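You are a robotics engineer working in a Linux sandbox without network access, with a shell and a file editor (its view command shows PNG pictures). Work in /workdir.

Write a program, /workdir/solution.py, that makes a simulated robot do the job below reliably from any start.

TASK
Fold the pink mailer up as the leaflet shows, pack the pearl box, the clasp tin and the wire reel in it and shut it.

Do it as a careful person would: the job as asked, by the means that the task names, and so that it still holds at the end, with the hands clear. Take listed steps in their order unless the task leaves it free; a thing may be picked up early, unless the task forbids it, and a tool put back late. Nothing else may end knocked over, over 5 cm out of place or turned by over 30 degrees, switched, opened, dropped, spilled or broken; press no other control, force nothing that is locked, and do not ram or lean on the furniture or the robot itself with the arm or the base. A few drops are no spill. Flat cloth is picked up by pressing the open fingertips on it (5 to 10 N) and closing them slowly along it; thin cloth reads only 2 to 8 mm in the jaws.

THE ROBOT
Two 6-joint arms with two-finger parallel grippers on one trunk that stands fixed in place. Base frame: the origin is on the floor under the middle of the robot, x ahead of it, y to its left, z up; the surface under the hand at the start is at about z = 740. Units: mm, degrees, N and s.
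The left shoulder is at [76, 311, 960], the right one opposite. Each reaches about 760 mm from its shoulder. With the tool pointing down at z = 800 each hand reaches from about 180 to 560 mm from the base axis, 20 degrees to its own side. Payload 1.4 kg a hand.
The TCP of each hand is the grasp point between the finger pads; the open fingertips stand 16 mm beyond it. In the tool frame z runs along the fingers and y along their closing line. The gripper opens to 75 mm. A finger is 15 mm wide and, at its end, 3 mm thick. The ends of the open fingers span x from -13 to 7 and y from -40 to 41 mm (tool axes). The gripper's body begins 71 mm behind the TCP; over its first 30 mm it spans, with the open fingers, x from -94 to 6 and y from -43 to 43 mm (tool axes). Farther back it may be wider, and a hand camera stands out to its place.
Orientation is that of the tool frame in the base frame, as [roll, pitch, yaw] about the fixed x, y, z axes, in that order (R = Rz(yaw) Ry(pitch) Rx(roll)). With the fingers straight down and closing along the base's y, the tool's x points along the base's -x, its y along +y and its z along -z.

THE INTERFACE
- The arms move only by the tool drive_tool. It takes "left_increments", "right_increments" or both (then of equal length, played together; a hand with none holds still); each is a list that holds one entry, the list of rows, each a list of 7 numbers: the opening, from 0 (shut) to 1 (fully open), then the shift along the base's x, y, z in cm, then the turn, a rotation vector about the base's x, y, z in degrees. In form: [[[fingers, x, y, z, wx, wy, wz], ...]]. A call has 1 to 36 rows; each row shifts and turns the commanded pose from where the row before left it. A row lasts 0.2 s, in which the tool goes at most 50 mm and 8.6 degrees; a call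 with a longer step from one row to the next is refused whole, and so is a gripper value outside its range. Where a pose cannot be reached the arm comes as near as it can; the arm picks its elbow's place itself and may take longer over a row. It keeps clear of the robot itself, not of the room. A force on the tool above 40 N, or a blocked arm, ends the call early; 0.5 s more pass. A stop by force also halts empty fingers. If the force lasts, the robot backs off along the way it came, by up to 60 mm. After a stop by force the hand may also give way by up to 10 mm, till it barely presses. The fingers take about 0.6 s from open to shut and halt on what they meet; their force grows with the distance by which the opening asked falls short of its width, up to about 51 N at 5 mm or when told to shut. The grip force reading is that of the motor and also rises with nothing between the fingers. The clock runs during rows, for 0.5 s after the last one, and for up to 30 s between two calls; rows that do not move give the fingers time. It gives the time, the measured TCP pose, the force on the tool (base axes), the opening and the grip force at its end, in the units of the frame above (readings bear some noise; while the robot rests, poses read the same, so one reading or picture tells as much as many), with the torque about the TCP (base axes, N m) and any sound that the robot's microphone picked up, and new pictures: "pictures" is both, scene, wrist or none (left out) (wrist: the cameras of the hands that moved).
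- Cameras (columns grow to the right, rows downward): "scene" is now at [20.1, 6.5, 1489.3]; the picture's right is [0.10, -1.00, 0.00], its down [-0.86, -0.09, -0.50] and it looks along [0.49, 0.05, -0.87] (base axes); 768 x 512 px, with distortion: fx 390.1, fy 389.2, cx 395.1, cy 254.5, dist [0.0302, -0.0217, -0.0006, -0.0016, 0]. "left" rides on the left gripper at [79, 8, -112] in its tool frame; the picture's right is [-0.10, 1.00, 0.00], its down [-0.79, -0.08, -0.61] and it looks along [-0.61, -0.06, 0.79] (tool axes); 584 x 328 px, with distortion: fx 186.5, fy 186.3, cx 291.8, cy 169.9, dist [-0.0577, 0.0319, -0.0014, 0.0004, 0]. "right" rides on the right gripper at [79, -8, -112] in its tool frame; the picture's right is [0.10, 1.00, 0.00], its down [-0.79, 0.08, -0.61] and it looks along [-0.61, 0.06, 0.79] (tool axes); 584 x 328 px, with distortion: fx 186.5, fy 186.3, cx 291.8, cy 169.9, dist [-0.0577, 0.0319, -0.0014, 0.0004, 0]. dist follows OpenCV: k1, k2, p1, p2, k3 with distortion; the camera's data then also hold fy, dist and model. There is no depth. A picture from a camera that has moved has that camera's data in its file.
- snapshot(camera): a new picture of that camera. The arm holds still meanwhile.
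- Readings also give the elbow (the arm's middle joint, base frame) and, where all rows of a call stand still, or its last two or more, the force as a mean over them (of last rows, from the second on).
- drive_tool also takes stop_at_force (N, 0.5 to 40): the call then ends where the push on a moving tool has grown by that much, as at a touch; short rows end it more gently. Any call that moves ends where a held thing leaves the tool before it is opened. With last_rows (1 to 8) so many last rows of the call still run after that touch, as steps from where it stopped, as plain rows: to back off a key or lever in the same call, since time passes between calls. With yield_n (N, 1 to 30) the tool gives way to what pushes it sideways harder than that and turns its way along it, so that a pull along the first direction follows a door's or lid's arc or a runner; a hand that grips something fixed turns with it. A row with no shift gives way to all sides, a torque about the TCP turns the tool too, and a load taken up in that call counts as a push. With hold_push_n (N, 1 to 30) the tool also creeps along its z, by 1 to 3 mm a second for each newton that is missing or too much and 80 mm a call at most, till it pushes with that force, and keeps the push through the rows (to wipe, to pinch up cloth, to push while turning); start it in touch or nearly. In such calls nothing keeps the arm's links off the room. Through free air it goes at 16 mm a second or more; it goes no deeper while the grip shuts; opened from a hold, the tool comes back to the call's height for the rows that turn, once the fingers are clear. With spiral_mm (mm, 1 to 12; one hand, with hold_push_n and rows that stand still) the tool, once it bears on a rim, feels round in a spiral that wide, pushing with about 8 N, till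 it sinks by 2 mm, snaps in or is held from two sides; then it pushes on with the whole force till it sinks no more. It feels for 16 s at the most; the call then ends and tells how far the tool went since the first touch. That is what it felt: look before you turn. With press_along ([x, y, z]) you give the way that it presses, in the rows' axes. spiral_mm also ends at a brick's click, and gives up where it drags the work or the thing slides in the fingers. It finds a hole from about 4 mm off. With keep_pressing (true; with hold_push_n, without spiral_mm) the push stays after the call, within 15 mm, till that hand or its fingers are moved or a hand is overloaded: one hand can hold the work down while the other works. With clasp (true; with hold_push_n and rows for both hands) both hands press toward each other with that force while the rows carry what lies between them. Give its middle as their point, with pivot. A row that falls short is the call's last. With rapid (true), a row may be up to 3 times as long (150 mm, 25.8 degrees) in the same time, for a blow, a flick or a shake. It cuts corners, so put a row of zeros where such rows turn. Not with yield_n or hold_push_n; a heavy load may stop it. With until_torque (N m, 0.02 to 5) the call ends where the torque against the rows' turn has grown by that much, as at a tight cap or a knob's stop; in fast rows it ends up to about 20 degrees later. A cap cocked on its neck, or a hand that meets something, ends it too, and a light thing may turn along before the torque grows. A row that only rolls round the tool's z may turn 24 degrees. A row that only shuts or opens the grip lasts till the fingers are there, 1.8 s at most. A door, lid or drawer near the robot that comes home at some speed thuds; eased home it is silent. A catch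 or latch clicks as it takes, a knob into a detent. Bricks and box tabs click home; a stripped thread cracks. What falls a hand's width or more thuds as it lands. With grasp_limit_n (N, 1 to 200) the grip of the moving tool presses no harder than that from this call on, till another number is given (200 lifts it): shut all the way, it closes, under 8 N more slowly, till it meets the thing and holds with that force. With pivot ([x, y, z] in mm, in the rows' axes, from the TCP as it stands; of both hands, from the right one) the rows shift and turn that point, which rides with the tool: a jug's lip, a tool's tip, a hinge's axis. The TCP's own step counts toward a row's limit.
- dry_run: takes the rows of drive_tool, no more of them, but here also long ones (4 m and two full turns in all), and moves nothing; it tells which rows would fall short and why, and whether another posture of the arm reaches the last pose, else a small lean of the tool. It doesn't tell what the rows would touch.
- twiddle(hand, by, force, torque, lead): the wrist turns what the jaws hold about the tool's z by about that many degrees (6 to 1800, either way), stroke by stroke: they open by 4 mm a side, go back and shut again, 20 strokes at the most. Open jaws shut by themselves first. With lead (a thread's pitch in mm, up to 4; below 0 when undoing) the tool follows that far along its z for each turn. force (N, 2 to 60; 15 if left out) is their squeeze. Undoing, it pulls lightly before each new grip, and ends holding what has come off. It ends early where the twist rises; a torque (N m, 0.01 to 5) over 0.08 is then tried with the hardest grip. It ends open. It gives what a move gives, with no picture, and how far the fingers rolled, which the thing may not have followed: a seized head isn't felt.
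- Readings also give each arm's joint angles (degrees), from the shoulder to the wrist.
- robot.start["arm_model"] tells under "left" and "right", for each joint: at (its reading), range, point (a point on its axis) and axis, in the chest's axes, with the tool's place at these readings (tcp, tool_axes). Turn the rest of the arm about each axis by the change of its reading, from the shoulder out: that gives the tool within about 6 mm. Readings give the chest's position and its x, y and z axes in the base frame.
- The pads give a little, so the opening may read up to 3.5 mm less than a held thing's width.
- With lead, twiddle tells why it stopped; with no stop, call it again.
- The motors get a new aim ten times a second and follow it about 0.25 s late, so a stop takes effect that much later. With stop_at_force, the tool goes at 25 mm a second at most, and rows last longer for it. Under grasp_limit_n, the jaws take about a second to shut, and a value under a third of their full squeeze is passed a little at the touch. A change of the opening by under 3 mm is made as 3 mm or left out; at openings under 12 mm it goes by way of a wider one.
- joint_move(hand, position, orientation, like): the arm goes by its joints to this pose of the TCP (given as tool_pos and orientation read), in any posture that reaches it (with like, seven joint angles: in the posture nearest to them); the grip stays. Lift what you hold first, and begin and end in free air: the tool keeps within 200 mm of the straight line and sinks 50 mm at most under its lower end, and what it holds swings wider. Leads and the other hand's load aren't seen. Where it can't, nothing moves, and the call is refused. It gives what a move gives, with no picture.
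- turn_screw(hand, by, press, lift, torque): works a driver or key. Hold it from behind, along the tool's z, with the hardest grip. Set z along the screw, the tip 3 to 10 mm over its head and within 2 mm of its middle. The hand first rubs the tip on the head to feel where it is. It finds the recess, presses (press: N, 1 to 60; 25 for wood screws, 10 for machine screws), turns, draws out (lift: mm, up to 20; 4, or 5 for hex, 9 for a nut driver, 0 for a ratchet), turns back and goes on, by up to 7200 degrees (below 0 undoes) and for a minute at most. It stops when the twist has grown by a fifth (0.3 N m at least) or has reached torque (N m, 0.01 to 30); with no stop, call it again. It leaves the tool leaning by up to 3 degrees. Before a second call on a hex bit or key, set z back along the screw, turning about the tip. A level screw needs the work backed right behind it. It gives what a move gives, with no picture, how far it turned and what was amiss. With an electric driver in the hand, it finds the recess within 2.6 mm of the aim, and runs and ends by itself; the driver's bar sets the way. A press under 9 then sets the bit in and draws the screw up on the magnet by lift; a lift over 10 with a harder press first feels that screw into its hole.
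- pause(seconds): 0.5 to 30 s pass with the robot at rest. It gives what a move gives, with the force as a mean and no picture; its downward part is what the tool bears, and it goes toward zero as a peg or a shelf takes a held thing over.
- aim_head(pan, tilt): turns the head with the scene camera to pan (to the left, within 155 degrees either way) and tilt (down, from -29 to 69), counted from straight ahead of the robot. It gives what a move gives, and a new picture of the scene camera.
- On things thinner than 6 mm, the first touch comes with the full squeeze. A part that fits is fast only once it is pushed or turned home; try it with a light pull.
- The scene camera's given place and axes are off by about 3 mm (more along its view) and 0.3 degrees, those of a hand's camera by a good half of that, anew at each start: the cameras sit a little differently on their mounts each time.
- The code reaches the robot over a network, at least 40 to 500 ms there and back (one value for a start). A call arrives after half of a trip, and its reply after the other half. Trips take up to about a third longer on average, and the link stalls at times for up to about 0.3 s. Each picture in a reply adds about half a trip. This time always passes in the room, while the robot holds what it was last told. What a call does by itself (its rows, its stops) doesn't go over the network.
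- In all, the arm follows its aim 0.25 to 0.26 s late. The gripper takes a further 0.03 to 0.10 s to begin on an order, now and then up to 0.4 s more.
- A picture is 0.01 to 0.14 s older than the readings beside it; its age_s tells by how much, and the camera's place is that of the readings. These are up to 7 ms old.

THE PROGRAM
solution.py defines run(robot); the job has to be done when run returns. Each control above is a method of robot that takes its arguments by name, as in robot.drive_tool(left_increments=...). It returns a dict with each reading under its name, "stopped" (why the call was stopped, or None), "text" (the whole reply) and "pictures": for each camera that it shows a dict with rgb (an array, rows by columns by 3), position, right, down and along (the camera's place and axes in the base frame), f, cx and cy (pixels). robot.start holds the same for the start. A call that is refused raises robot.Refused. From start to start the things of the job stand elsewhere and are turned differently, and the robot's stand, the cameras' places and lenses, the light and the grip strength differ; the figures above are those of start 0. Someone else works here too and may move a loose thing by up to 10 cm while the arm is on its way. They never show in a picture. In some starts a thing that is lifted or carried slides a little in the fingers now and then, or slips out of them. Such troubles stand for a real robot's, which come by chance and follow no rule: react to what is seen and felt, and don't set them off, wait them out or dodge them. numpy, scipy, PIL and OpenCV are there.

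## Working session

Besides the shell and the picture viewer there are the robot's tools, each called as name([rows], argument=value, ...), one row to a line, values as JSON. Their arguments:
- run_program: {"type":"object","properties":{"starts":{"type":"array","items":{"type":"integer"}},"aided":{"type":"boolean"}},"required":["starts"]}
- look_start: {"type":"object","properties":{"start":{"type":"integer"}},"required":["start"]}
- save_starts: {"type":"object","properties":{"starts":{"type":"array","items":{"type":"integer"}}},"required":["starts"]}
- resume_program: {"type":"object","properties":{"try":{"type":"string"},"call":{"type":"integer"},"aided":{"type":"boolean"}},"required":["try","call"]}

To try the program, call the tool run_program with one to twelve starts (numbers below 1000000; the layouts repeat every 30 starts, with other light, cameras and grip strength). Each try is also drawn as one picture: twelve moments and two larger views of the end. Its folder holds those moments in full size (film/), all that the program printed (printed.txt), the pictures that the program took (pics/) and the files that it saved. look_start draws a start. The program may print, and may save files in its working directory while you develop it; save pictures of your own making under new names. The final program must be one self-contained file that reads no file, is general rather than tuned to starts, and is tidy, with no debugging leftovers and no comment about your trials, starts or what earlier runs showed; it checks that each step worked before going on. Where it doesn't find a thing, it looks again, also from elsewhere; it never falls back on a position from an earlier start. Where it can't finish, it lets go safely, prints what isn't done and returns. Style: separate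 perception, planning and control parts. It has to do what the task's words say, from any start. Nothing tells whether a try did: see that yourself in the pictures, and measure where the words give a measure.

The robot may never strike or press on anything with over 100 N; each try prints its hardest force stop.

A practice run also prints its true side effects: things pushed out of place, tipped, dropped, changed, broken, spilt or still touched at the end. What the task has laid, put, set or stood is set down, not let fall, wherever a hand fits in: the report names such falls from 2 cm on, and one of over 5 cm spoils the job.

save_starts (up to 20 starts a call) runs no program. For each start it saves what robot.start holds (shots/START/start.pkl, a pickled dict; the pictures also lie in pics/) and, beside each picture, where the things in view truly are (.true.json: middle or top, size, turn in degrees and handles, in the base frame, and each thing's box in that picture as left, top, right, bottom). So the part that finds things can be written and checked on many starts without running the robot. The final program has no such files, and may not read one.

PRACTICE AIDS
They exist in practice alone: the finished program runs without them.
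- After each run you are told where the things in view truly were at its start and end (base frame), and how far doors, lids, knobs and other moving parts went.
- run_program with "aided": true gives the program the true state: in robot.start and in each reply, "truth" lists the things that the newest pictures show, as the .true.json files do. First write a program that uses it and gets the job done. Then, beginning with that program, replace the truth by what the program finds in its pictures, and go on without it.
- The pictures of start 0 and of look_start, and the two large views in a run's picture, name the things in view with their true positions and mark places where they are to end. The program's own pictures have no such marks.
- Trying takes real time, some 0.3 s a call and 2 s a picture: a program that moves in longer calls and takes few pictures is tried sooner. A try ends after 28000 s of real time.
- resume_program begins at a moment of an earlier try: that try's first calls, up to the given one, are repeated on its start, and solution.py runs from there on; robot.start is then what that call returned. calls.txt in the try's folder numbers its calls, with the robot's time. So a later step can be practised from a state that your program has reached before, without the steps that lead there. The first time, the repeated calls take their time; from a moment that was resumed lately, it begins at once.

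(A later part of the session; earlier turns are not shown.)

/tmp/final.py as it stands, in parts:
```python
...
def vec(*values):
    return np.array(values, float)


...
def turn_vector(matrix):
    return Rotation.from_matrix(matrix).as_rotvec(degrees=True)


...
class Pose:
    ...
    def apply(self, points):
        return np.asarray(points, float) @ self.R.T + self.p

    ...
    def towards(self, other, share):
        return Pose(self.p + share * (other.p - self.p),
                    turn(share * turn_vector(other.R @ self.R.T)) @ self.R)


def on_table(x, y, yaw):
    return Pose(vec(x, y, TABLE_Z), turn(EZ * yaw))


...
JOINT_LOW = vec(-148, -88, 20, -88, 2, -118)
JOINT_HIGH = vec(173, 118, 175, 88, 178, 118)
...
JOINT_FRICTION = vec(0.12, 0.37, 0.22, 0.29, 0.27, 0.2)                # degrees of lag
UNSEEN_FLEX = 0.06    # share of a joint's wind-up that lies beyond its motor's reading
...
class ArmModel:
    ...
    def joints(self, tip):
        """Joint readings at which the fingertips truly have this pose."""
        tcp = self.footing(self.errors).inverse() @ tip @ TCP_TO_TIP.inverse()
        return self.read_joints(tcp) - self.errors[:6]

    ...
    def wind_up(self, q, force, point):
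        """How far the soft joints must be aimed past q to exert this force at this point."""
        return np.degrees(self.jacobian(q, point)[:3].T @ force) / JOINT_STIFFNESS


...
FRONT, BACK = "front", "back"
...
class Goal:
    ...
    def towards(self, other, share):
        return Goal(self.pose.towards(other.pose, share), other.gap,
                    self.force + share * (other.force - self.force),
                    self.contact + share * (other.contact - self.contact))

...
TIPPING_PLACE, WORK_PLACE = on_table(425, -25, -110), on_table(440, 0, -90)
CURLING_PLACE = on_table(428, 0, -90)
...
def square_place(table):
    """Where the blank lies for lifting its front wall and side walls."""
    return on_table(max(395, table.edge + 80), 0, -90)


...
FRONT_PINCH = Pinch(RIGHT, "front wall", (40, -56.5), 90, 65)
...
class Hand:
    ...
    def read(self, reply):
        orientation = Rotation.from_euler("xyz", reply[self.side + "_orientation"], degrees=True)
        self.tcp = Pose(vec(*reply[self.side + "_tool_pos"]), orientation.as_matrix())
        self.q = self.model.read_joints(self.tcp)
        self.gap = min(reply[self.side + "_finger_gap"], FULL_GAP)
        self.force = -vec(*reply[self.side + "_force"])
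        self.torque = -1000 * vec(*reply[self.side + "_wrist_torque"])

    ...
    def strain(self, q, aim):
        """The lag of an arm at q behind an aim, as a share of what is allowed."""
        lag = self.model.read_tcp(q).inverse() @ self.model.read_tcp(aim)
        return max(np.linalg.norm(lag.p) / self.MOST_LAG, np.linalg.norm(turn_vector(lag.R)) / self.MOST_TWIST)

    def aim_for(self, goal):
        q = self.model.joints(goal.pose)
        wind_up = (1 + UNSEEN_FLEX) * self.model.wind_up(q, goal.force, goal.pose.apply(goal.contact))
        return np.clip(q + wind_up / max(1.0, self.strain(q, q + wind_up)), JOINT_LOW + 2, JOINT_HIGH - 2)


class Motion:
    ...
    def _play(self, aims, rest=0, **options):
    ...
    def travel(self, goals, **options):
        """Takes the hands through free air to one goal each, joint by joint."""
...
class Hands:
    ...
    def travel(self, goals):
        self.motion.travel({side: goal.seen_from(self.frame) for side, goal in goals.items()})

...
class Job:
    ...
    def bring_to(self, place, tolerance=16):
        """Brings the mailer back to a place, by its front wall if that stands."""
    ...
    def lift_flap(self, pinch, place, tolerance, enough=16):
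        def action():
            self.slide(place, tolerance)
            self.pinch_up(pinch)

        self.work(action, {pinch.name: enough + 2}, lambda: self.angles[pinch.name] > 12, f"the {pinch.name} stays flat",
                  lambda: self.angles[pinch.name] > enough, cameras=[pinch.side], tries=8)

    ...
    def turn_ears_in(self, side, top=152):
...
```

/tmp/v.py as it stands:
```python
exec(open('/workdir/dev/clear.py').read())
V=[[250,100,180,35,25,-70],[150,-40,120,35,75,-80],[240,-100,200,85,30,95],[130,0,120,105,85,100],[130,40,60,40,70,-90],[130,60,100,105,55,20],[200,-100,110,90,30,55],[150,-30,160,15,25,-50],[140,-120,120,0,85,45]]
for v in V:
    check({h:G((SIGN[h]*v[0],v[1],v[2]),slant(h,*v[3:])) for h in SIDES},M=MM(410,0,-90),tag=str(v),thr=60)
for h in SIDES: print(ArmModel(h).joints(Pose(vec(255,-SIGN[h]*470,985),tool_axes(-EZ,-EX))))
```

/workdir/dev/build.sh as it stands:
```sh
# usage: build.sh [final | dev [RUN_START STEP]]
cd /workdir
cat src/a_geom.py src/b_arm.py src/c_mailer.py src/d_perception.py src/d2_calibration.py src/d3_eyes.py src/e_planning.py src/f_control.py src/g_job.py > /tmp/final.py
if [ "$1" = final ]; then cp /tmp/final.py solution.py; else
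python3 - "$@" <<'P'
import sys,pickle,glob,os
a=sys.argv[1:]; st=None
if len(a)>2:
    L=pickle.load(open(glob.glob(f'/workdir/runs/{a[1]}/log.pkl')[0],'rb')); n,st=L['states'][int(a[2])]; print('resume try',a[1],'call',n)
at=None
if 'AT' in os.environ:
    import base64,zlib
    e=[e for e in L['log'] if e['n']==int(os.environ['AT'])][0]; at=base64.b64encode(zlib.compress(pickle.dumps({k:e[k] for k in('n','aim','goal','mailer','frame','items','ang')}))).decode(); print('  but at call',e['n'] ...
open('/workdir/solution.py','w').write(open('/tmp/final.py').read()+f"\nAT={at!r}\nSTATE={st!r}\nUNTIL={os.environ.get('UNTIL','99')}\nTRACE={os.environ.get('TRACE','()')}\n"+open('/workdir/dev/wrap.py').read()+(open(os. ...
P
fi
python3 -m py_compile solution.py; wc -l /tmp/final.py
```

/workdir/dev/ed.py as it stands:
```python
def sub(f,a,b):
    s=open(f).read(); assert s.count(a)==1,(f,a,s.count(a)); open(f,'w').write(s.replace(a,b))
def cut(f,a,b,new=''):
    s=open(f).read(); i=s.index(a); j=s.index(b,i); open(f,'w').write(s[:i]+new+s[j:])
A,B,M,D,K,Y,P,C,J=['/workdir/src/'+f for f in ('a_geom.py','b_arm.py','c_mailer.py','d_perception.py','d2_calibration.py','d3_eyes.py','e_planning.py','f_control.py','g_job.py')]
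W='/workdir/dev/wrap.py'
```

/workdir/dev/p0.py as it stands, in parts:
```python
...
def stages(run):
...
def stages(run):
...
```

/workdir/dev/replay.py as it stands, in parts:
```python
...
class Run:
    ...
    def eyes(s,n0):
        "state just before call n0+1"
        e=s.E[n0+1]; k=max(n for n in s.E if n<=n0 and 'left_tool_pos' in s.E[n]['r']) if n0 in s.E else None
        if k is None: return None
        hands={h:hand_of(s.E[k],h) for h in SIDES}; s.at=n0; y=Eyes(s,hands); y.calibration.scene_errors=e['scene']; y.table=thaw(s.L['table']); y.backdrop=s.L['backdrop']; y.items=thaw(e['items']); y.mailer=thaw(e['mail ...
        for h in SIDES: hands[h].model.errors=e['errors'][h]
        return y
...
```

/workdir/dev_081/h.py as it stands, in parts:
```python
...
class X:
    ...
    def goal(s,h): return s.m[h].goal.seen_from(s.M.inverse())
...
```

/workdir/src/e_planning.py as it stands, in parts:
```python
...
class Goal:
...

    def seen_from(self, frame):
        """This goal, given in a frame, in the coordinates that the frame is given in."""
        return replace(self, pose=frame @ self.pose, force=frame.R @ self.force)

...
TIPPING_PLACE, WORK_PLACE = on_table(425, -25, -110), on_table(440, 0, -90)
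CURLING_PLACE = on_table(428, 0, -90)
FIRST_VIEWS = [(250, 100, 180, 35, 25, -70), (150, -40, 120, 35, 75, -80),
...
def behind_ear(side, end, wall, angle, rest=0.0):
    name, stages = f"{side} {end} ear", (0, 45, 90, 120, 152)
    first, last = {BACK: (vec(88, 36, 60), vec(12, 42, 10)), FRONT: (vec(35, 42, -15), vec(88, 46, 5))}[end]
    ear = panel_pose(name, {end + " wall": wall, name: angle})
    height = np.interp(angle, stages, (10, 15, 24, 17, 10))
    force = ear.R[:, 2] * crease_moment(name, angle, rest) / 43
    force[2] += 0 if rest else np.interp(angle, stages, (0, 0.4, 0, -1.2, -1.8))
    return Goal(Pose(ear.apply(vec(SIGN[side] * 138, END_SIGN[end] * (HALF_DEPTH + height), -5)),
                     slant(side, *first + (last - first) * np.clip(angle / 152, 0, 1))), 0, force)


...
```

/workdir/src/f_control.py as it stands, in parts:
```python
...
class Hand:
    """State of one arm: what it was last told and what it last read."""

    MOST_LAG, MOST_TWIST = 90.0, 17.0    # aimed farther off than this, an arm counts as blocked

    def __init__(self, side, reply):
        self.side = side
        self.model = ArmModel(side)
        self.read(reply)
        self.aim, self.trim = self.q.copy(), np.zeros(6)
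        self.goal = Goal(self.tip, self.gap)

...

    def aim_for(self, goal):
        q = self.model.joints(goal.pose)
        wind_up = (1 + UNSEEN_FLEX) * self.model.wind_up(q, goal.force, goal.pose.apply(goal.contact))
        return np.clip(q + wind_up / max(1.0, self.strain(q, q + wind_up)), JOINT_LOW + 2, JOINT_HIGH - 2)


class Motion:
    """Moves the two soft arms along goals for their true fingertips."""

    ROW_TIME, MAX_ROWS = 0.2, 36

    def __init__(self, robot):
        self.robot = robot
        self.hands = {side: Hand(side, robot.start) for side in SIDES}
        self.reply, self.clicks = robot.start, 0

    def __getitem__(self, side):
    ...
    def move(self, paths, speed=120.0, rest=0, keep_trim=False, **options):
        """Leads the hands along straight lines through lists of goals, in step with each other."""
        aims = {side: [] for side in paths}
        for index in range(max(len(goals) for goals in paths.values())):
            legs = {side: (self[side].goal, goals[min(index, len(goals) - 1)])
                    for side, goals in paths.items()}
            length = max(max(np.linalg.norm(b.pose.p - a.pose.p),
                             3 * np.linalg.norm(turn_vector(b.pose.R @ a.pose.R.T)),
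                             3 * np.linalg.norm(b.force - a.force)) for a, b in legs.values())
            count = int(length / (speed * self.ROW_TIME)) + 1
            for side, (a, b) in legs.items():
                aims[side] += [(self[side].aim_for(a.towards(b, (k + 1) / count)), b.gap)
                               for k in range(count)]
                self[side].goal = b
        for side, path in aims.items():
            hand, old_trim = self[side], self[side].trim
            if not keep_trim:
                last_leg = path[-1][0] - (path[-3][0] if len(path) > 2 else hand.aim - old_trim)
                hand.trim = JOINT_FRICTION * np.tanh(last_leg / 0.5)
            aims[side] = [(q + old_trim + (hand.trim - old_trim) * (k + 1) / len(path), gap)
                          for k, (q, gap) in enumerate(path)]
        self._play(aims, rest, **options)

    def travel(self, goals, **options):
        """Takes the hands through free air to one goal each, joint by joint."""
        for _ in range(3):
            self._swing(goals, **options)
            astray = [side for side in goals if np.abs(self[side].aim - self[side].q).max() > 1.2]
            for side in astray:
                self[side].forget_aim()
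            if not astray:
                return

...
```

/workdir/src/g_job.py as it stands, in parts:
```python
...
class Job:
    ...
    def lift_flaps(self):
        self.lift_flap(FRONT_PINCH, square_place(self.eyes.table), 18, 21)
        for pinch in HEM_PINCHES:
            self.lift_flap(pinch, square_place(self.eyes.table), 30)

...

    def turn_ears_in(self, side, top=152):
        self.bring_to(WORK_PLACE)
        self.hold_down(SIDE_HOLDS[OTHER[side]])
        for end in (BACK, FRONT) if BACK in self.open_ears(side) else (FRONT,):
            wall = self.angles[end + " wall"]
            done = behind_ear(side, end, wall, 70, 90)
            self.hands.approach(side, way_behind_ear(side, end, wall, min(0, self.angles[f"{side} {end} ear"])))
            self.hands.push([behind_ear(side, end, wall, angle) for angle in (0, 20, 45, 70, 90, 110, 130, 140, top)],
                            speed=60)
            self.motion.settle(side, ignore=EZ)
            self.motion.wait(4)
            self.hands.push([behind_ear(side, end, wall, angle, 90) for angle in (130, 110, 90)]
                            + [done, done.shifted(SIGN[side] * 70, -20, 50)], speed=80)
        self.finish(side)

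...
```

```bash
cd /workdir && cat > /tmp/ed1.py <<'E'
exec(open('/workdir/dev/ed.py').read())
sub(P,"{BACK: (vec(88, 36, 60),","{BACK: (vec(84, 36, 60),")
sub(P,"CURLING_PLACE = on_table(428, 0, -90)","EAR_PLACE, CURLING_PLACE = on_table(434, 0, -90), on_table(428, 0, -90)")
sub(J,"""    def turn_ears_in(self, side, top=152):
        self.bring_to(WORK_PLACE)""","""    def turn_ears_in(self, side, top=152):
        self.bring_to(EAR_PLACE, 14)""")
sub(J,"self.lift_flap(FRONT_PINCH, square_place(self.eyes.table), 18, 21)","self.lift_flap(FRONT_PINCH, square_place(self.eyes.table), 18, 18)")
cut(C,"    def aim_for(self, goal):","\n\nclass Motion",'''    def aim_for(self, goal, trim=0.0):
        """The joint aims at which the arm rests at the goal with the goal's force."""
        q = self.model.joints(goal.pose)
        lead = trim + (1 + UNSEEN_FLEX) * self.model.wind_up(q, goal.force, goal.pose.apply(goal.contact))
        return np.clip(q + lead / max(1.0, self.strain(q, q + lead)), JOINT_LOW + 2, JOINT_HIGH - 2)
''')
cut(C,"        aims = {side: [] for side in paths}\n        for index","    def travel(self, goals, **options):",'''        stages = {side: [] for side in paths}
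        for index in range(max(len(goals) for goals in paths.values())):
            legs = {side: (self[side].goal, goals[min(index, len(goals) - 1)]) for side, goals in paths.items()}
            count = int(max(a.distance(b) for a, b in legs.values()) / (speed * self.ROW_TIME)) + 1
            for side, (a, b) in legs.items():
                stages[side] += [a.towards(b, (k + 1) / count) for k in range(count)]
                self[side].goal = b
        aims = {}
        for side, goals in stages.items():
            hand, old_trim = self[side], self[side].trim
            if not keep_trim:
                last_leg = hand.aim_for(goals[-1]) - (hand.aim_for(goals[-3]) if len(goals) > 2 else hand.aim - old_trim)
                hand.trim = JOINT_FRICTION * np.tanh(last_leg / 0.5)
            trims = np.linspace(old_trim, hand.trim, len(goals) + 1)[1:]
            aims[side] = [(hand.aim_for(goal, trim), goal.gap) for goal, trim in zip(goals, trims)]
        self._play(aims, rest, **options)

''')
sub(P,"""    def seen_from(self, frame):
        \"\"\"This goal""","""    def distance(self, other):
        \"\"\"How far off another goal is, with a degree or a newton counting as 3 mm.\"\"\"
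        return max(np.linalg.norm(other.pose.p - self.pose.p),
                   3 * np.linalg.norm(turn_vector(other.pose.R @ self.pose.R.T)),
                   3 * np.linalg.norm(other.force - self.force))

    def seen_from(self, frame):
        \"\"\"This goal""")
sub(C,"MOST_LAG, MOST_TWIST = 90.0, 17.0 ","MOST_LAG, MOST_TWIST = 91.0, 17.3 ")
E
python3 /tmp/ed1.py && cat dev/lag2.py && python3 dev/lag2.py 131 | tail -40
```

```text
exec(open('/workdir/dev/v.py').read().split("if __name__")[0])
import collections
T=collections.defaultdict(list); Fm=collections.defaultdict(list)
for d in sorted(glob.glob('/workdir/runs/1[3-9]*/log.pkl')):
    name=d.split('/')[-2]
    if int(name[:3])<int(sys.argv[1]): continue
    L=pickle.load(open(d,'rb'))['log']; best=collections.defaultdict(lambda:(0,0)); fb=collections.defaultdict(float)
    for e in L:
        if 'right_tool_pos' not in e['r']: continue
        for h in SIDES:
            H=hand_of(e,h); lag=H.model.read_tcp(H.q).inverse()@H.model.read_tcp(e['aim'][h]); k=(e['where'],h[0])
            if not e['r']['stopped']: best[k]=max(best[k],(round(np.linalg.norm(turn_vector(lag.R))),round(np.linalg.norm(lag.p))))
            fb[k]=max(fb[k],np.linalg.norm(H.force))
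    for k in best: T[k].append(best[k]); Fm[k].append(round(fb[k]))
for k in T:
    if max(T[k])[0]>=13 or max(Fm[k])>22: print(k,sorted(T[k])[::-1][:7],'F',sorted(Fm[k])[::-1][:8])
('drag', 'l') [(13, 73), (13, 72), (13, 72), (13, 71), (13, 71), (13, 71), (13, 70)] F [12, 11, 11, 10, 10, 9, 9, 9]
('pinch_up', 'l') [(17, 76), (16, 74), (16, 74), (16, 72), (15, 76), (15, 74), (15, 72)] F [22, 20, 20, 20, 20, 20, 20, 19]
('pinch_up', 'r') [(16, 87), (16, 82), (16, 80), (16, 75), (16, 70), (16, 69), (15, 84)] F [22, 22, 22, 21, 21, 21, 21, 21]
('seat_pinch', 'l') [(9, 60), (9, 56), (9, 53), (8, 55), (8, 54), (8, 52), (8, 52)] F [26, 26, 25, 25, 24, 23, 23, 22]
('seat_pinch', 'r') [(15, 92), (15, 89), (15, 89), (15, 89), (15, 89), (15, 88), (15, 88)] F [27, 26, 26, 26, 26, 26, 24, 23]
('lift_back_wall', 'l') [(16, 93), (16, 92), (16, 92), (16, 90), (15, 92), (15, 92), (15, 91)] F [21, 20, 20, 19, 19, 18, 17, 17]
('hold_down', 'l') [(19, 99), (18, 96), (17, 94), (17, 93), (17, 93), (17, 92), (17, 92)] F [24, 21, 21, 21, 20, 20, 20, 20]
('hold_down', 'r') [(13, 77), (12, 73), (12, 72), (12, 71), (11, 75), (11, 75), (11, 72)] F [20, 20, 20, 19, 18, 18, 18, 18]
('finish', 'l') [(19, 99), (18, 96), (18, 94), (17, 93), (17, 93), (17, 93), (17, 92)] F [18, 18, 18, 18, 17, 17, 17, 17]
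('tip_back_wall', 'l') [(19, 99), (18, 96), (18, 94), (17, 94), (17, 93), (17, 93), (17, 92)] F [16, 15, 15, 15, 14, 14, 14, 14]
('tip_back_wall', 'r') [(13, 69), (12, 67), (11, 64), (11, 62), (11, 61), (11, 61), (10, 61)] F [18, 18, 17, 17, 17, 17, 17, 17]
('lift_front_wall', 'l') [(16, 94), (16, 91), (16, 90), (16, 89), (16, 88), (15, 90), (15, 90)] F [20, 20, 20, 20, 19, 19, 19, 18]
('tip_front_wall', 'l') [(17, 91), (17, 91), (17, 88), (17, 87), (16, 90), (16, 90), (16, 90)] F [19, 19, 19, 19, 18, 18, 17, 17]
('tip_front_wall', 'r') [(17, 91), (15, 87), (15, 86), (15, 86), (15, 84), (15, 83), (15, 78)] F [21, 19, 19, 17, 17, 17, 16, 16]
('turn_ears_in', 'r') [(13, 75), (12, 73), (12, 73), (12, 71), (12, 71), (12, 71), (12, 71)] F [31, 20, 19, 19, 18, 18, 18, 18]
('right_wall', 'r') [(13, 77), (12, 75), (12, 72), (12, 71), (11, 71), (11, 71), (11, 71)] F [20, 20, 19, 19, 19, 19, 18, 18]
('lower_wings_in', 'r') [(13, 74), (4, 15), (4, 13), (4, 12), (3, 21), (3, 13), (3, 13)] F [14, 11, 10, 8, 8, 7, 6, 6]
```

```bash
cd /workdir && sh dev/build.sh dev && cat dev/wrap.py | head -120
```

```text
2321 /tmp/final.py
import pickle, base64, time, zlib, traceback, sys
np.set_printoptions(precision=0, suppress=True, linewidth=200)
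def abbr(n): return ''.join(w[0] for w in n.split()).upper() if ' ' in n else n
def things(r):
    t=r.get('truth',[]); return t['things'] if isinstance(t,dict) else t
def freeze(o):
    if isinstance(o,(Pose,Goal,Mailer,Item,Table,Hold)): return ('@',type(o).__name__,freeze(vars(o)))
    if isinstance(o,dict): return {k:freeze(v) for k,v in o.items()}
    if isinstance(o,list): return [freeze(v) for v in o]
    return o
def thaw(o):
    if isinstance(o,tuple) and len(o)==3 and isinstance(o[0],str) and o[0]=='@': return globals()[o[1]](**thaw(o[2]))
    if isinstance(o,dict): return {k:thaw(v) for k,v in o.items()}
    if isinstance(o,list): return [thaw(v) for v in o]
    return o
class Spy:
    def __init__(s,robot): s.robot=robot; s.start=robot.start; s.Refused=robot.Refused; s.n=0; s.log=[]; s.ang={}; s.items={}; s.fresh=set(); s.M=None; s.raw=None; s.job=None; s.t=0; s.take(robot.start)
    def take(s,r):
        seen={}; s.t=r.get('time_s',s.t)
        for x in things(r):
            if x['name']=='pink mailer': s.M=on_table(*x['centre'][:2],x['yaw']); s.raw=x
            elif 'now' in x: n=x['name'][12:]; n='tuck' if 'tuck' in n else n; s.ang[n]=x['now']; seen[n]=x
            elif 'pink' not in x['name']: s.items[x['name']]=x
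        if not seen or s.M is None: return
        s.fresh=set(seen); ax=lambda n: s.M.R.T@vec(*seen[n]['axis'])
        def tilt(n,e):
            u=ax(n)*(-1 if 'right' in n else 1)*e; return np.degrees(np.arctan2(u[2],u[1]*e))
        def put(n,v):
            if n not in s.fresh and len(v): s.ang[n]=float(np.mean(v)); s.fresh.add(n)
        for end,e in END_SIGN.items(): put(end+' wall',[tilt(n,e) for n in seen if n.endswith(end+' ear')])
        if 'back wall' in s.fresh: put('lid',[wrap(tilt(n,1)-s.ang['back wall']) for n in seen if 'wing' in n])
    def where(s):
        f=sys._getframe(); o=[]
        while f:
            if isinstance(f.f_locals.get('self'),Job) and f.f_code.co_name not in('work','look','<lambda>'): o.append(f.f_code.co_name)
            f=f.f_back
        return o[0] if o else ''
    def __getattr__(s,k):
        def f(**kw):
            r=getattr(s.robot,k)(**kw); s.n+=1; s.take(r); j=s.job
            q={a:b for a,b in r.items() if a!='pictures'}; q['pictures']={c:{a:b for a,b in p.items() if a!='rgb'} for c,p in r.get('pictures',{}).items()}
            s.log.append(dict(n=s.n,where=s.where(),call=k,r=q,ang=dict(s.ang),fresh=set(s.fresh),raw=s.raw,frame=freeze(j.hands.frame),mailer=freeze(j.eyes.mailer),items=freeze(j.eyes.items),
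                goal={h:freeze(j.motion[h].goal) for h in SIDES},aim={h:j.motion[h].aim for h in SIDES},errors={h:j.motion[h].model.errors for h in SIDES},scene=j.eyes.calibration.scene_errors))
            odd=[x for x in r['text'].split('\n') if not x.startswith(('left_','right_','chest','head','time_s','left joints','right joints','stops so far'))]
            if odd and k not in('snapshot','aim_head'): print(' !',s.n,s.where(),' | '.join(odd)[:110])
            return r
        return f
def state_of(job,spy,step):
    e=job.eyes; d=dict(step=step,n=spy.n,ang=spy.ang,table=e.table,mailer=e.mailer,items=e.items,backdrop=e.backdrop,scene=e.calibration.scene_errors,packers=job.packers)
    for h in SIDES: a=job.motion[h]; d[h]=[a.model.errors,a.aim,a.trim,a.goal]
    return base64.b64encode(zlib.compress(pickle.dumps(freeze(d)))).decode()
def restore(job,spy,state):
    d=thaw(pickle.loads(zlib.decompress(base64.b64decode(state)))); e=job.eyes; spy.n=d['n']; spy.ang={**d['ang'],**spy.ang}
    e.table,e.mailer,e.items,e.backdrop,e.calibration.scene_errors,job.packers=[d[k] for k in('table','mailer','items','backdrop','scene','packers')]; job.hands.frame=e.mailer.frame
    for h in SIDES: a=job.motion[h]; a.model.errors,a.aim,a.trim,a.goal=d[h]
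    if AT:
        x=thaw(pickle.loads(zlib.decompress(base64.b64decode(AT)))); spy.n=x['n']; spy.ang={**x['ang'],**spy.ang}; e.mailer,e.items,job.hands.frame=x['mailer'],x['items'],x['frame']
        for h in SIDES: a=job.motion[h]; a.aim,a.goal=x['aim'][h],x['goal'][h]; a.trim=a.aim-a.aim_for(a.goal)
        job.steps=lambda: [('go',lambda: go(job))]*(d['step']+1)
    return d['step']
def run(robot):
    spy=Spy(robot); job=Job(spy); spy.job=job; first=restore(job,spy,STATE) if STATE else 0; states={}; V=open('verbose.txt','w'); looks=[]
    look=job.eyes.look; t0=time.process_time(); now=[first]
    def loud(expected=None,cameras=()):
        n0=spy.n; before=freeze(job.mailer); look(expected,cameras); m=job.mailer; f=m.frame
        looks.append(dict(n0=n0,n=spy.n,expected=expected,cameras=cameras,before=before,after=freeze(m),where=spy.where()))
        o=f'{spy.n} {spy.where()} {f.p[:2]} {yaw_of(f):.0f}'
        if spy.M: o+=f' d{f.p[:2]-spy.M.p[:2]} {wrap(yaw_of(f)-yaw_of(spy.M)):.0f} t{spy.raw["tilt"]}'
        print(o,*[f'{abbr(k)} {m.angles[k]:.0f}/{spy.ang.get(k,0):.0f}'+'?'*(k not in spy.fresh) for k in expected or ()],file=V)
    job.eyes.look=loud
    init=Setback.__init__
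    def noisy(self,*a): init(self,*a); print(' setback',spy.n,spy.where(),str(a[0])[:60]); print(' setback',spy.n,spy.where(),a,file=V)
    Setback.__init__=noisy
    play=job.motion._play
    def traced(*a,**k):
        play(*a,**k)
        if now[0] in TRACE: r=job.motion.reply; [spy.snapshot(camera=c) for c in ['scene']+[c for c in SIDES if c in TRACE]]; job.motion.reply=r
    job.motion._play=traced
    move=job.motion.move
    def split(paths,rest=0,**k):
        n=max(len(p) for p in paths.values())
        if now[0] not in TRACE or n<2: return move(paths,rest=rest,**k)
        for i in range(n): move({h:[p[min(i,len(p)-1)]] for h,p in paths.items()},rest=rest*(i==n-1),**k)
    job.motion.move=split
    work=job.work
    def counted(action,expected,done,trouble,*a,**k):
        def d():
            ok=done()
            if not ok or a and not a[0](): print(' redo',spy.n,trouble[4:],*[f'{abbr(k)} {job.angles[k]:.0f}/{spy.ang.get(k,0):.0f}' for k in expected])
            return ok
        if TRACE: k['tries']=1
        work(action,expected,d,trouble,*a,**k)
    job.work=counted
    try:
        for i,(name,step) in enumerate(job.steps()):
            if i<first: continue
            now[0]=i; states[i]=(spy.n,state_of(job,spy,i)); print('--',i,name,spy.n,spy.t,file=V)
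            if i>UNTIL: break
            step()
        print('DONE',end=' ')
    except (Failure,Setback,robot.Refused) as e: print('FAILED step',now[0],spy.n,repr(e)[:150])
    except Exception: print(traceback.format_exc()[-900:])
    finally:
        pickle.dump(dict(log=spy.log,states=states,looks=looks,table=freeze(job.eyes.table),backdrop=job.eyes.backdrop),open('log.pkl','wb')); V.close()
        print(f'calls {spy.n} t {spy.t:.0f} cpu {time.process_time()-t0:.0f}')
```

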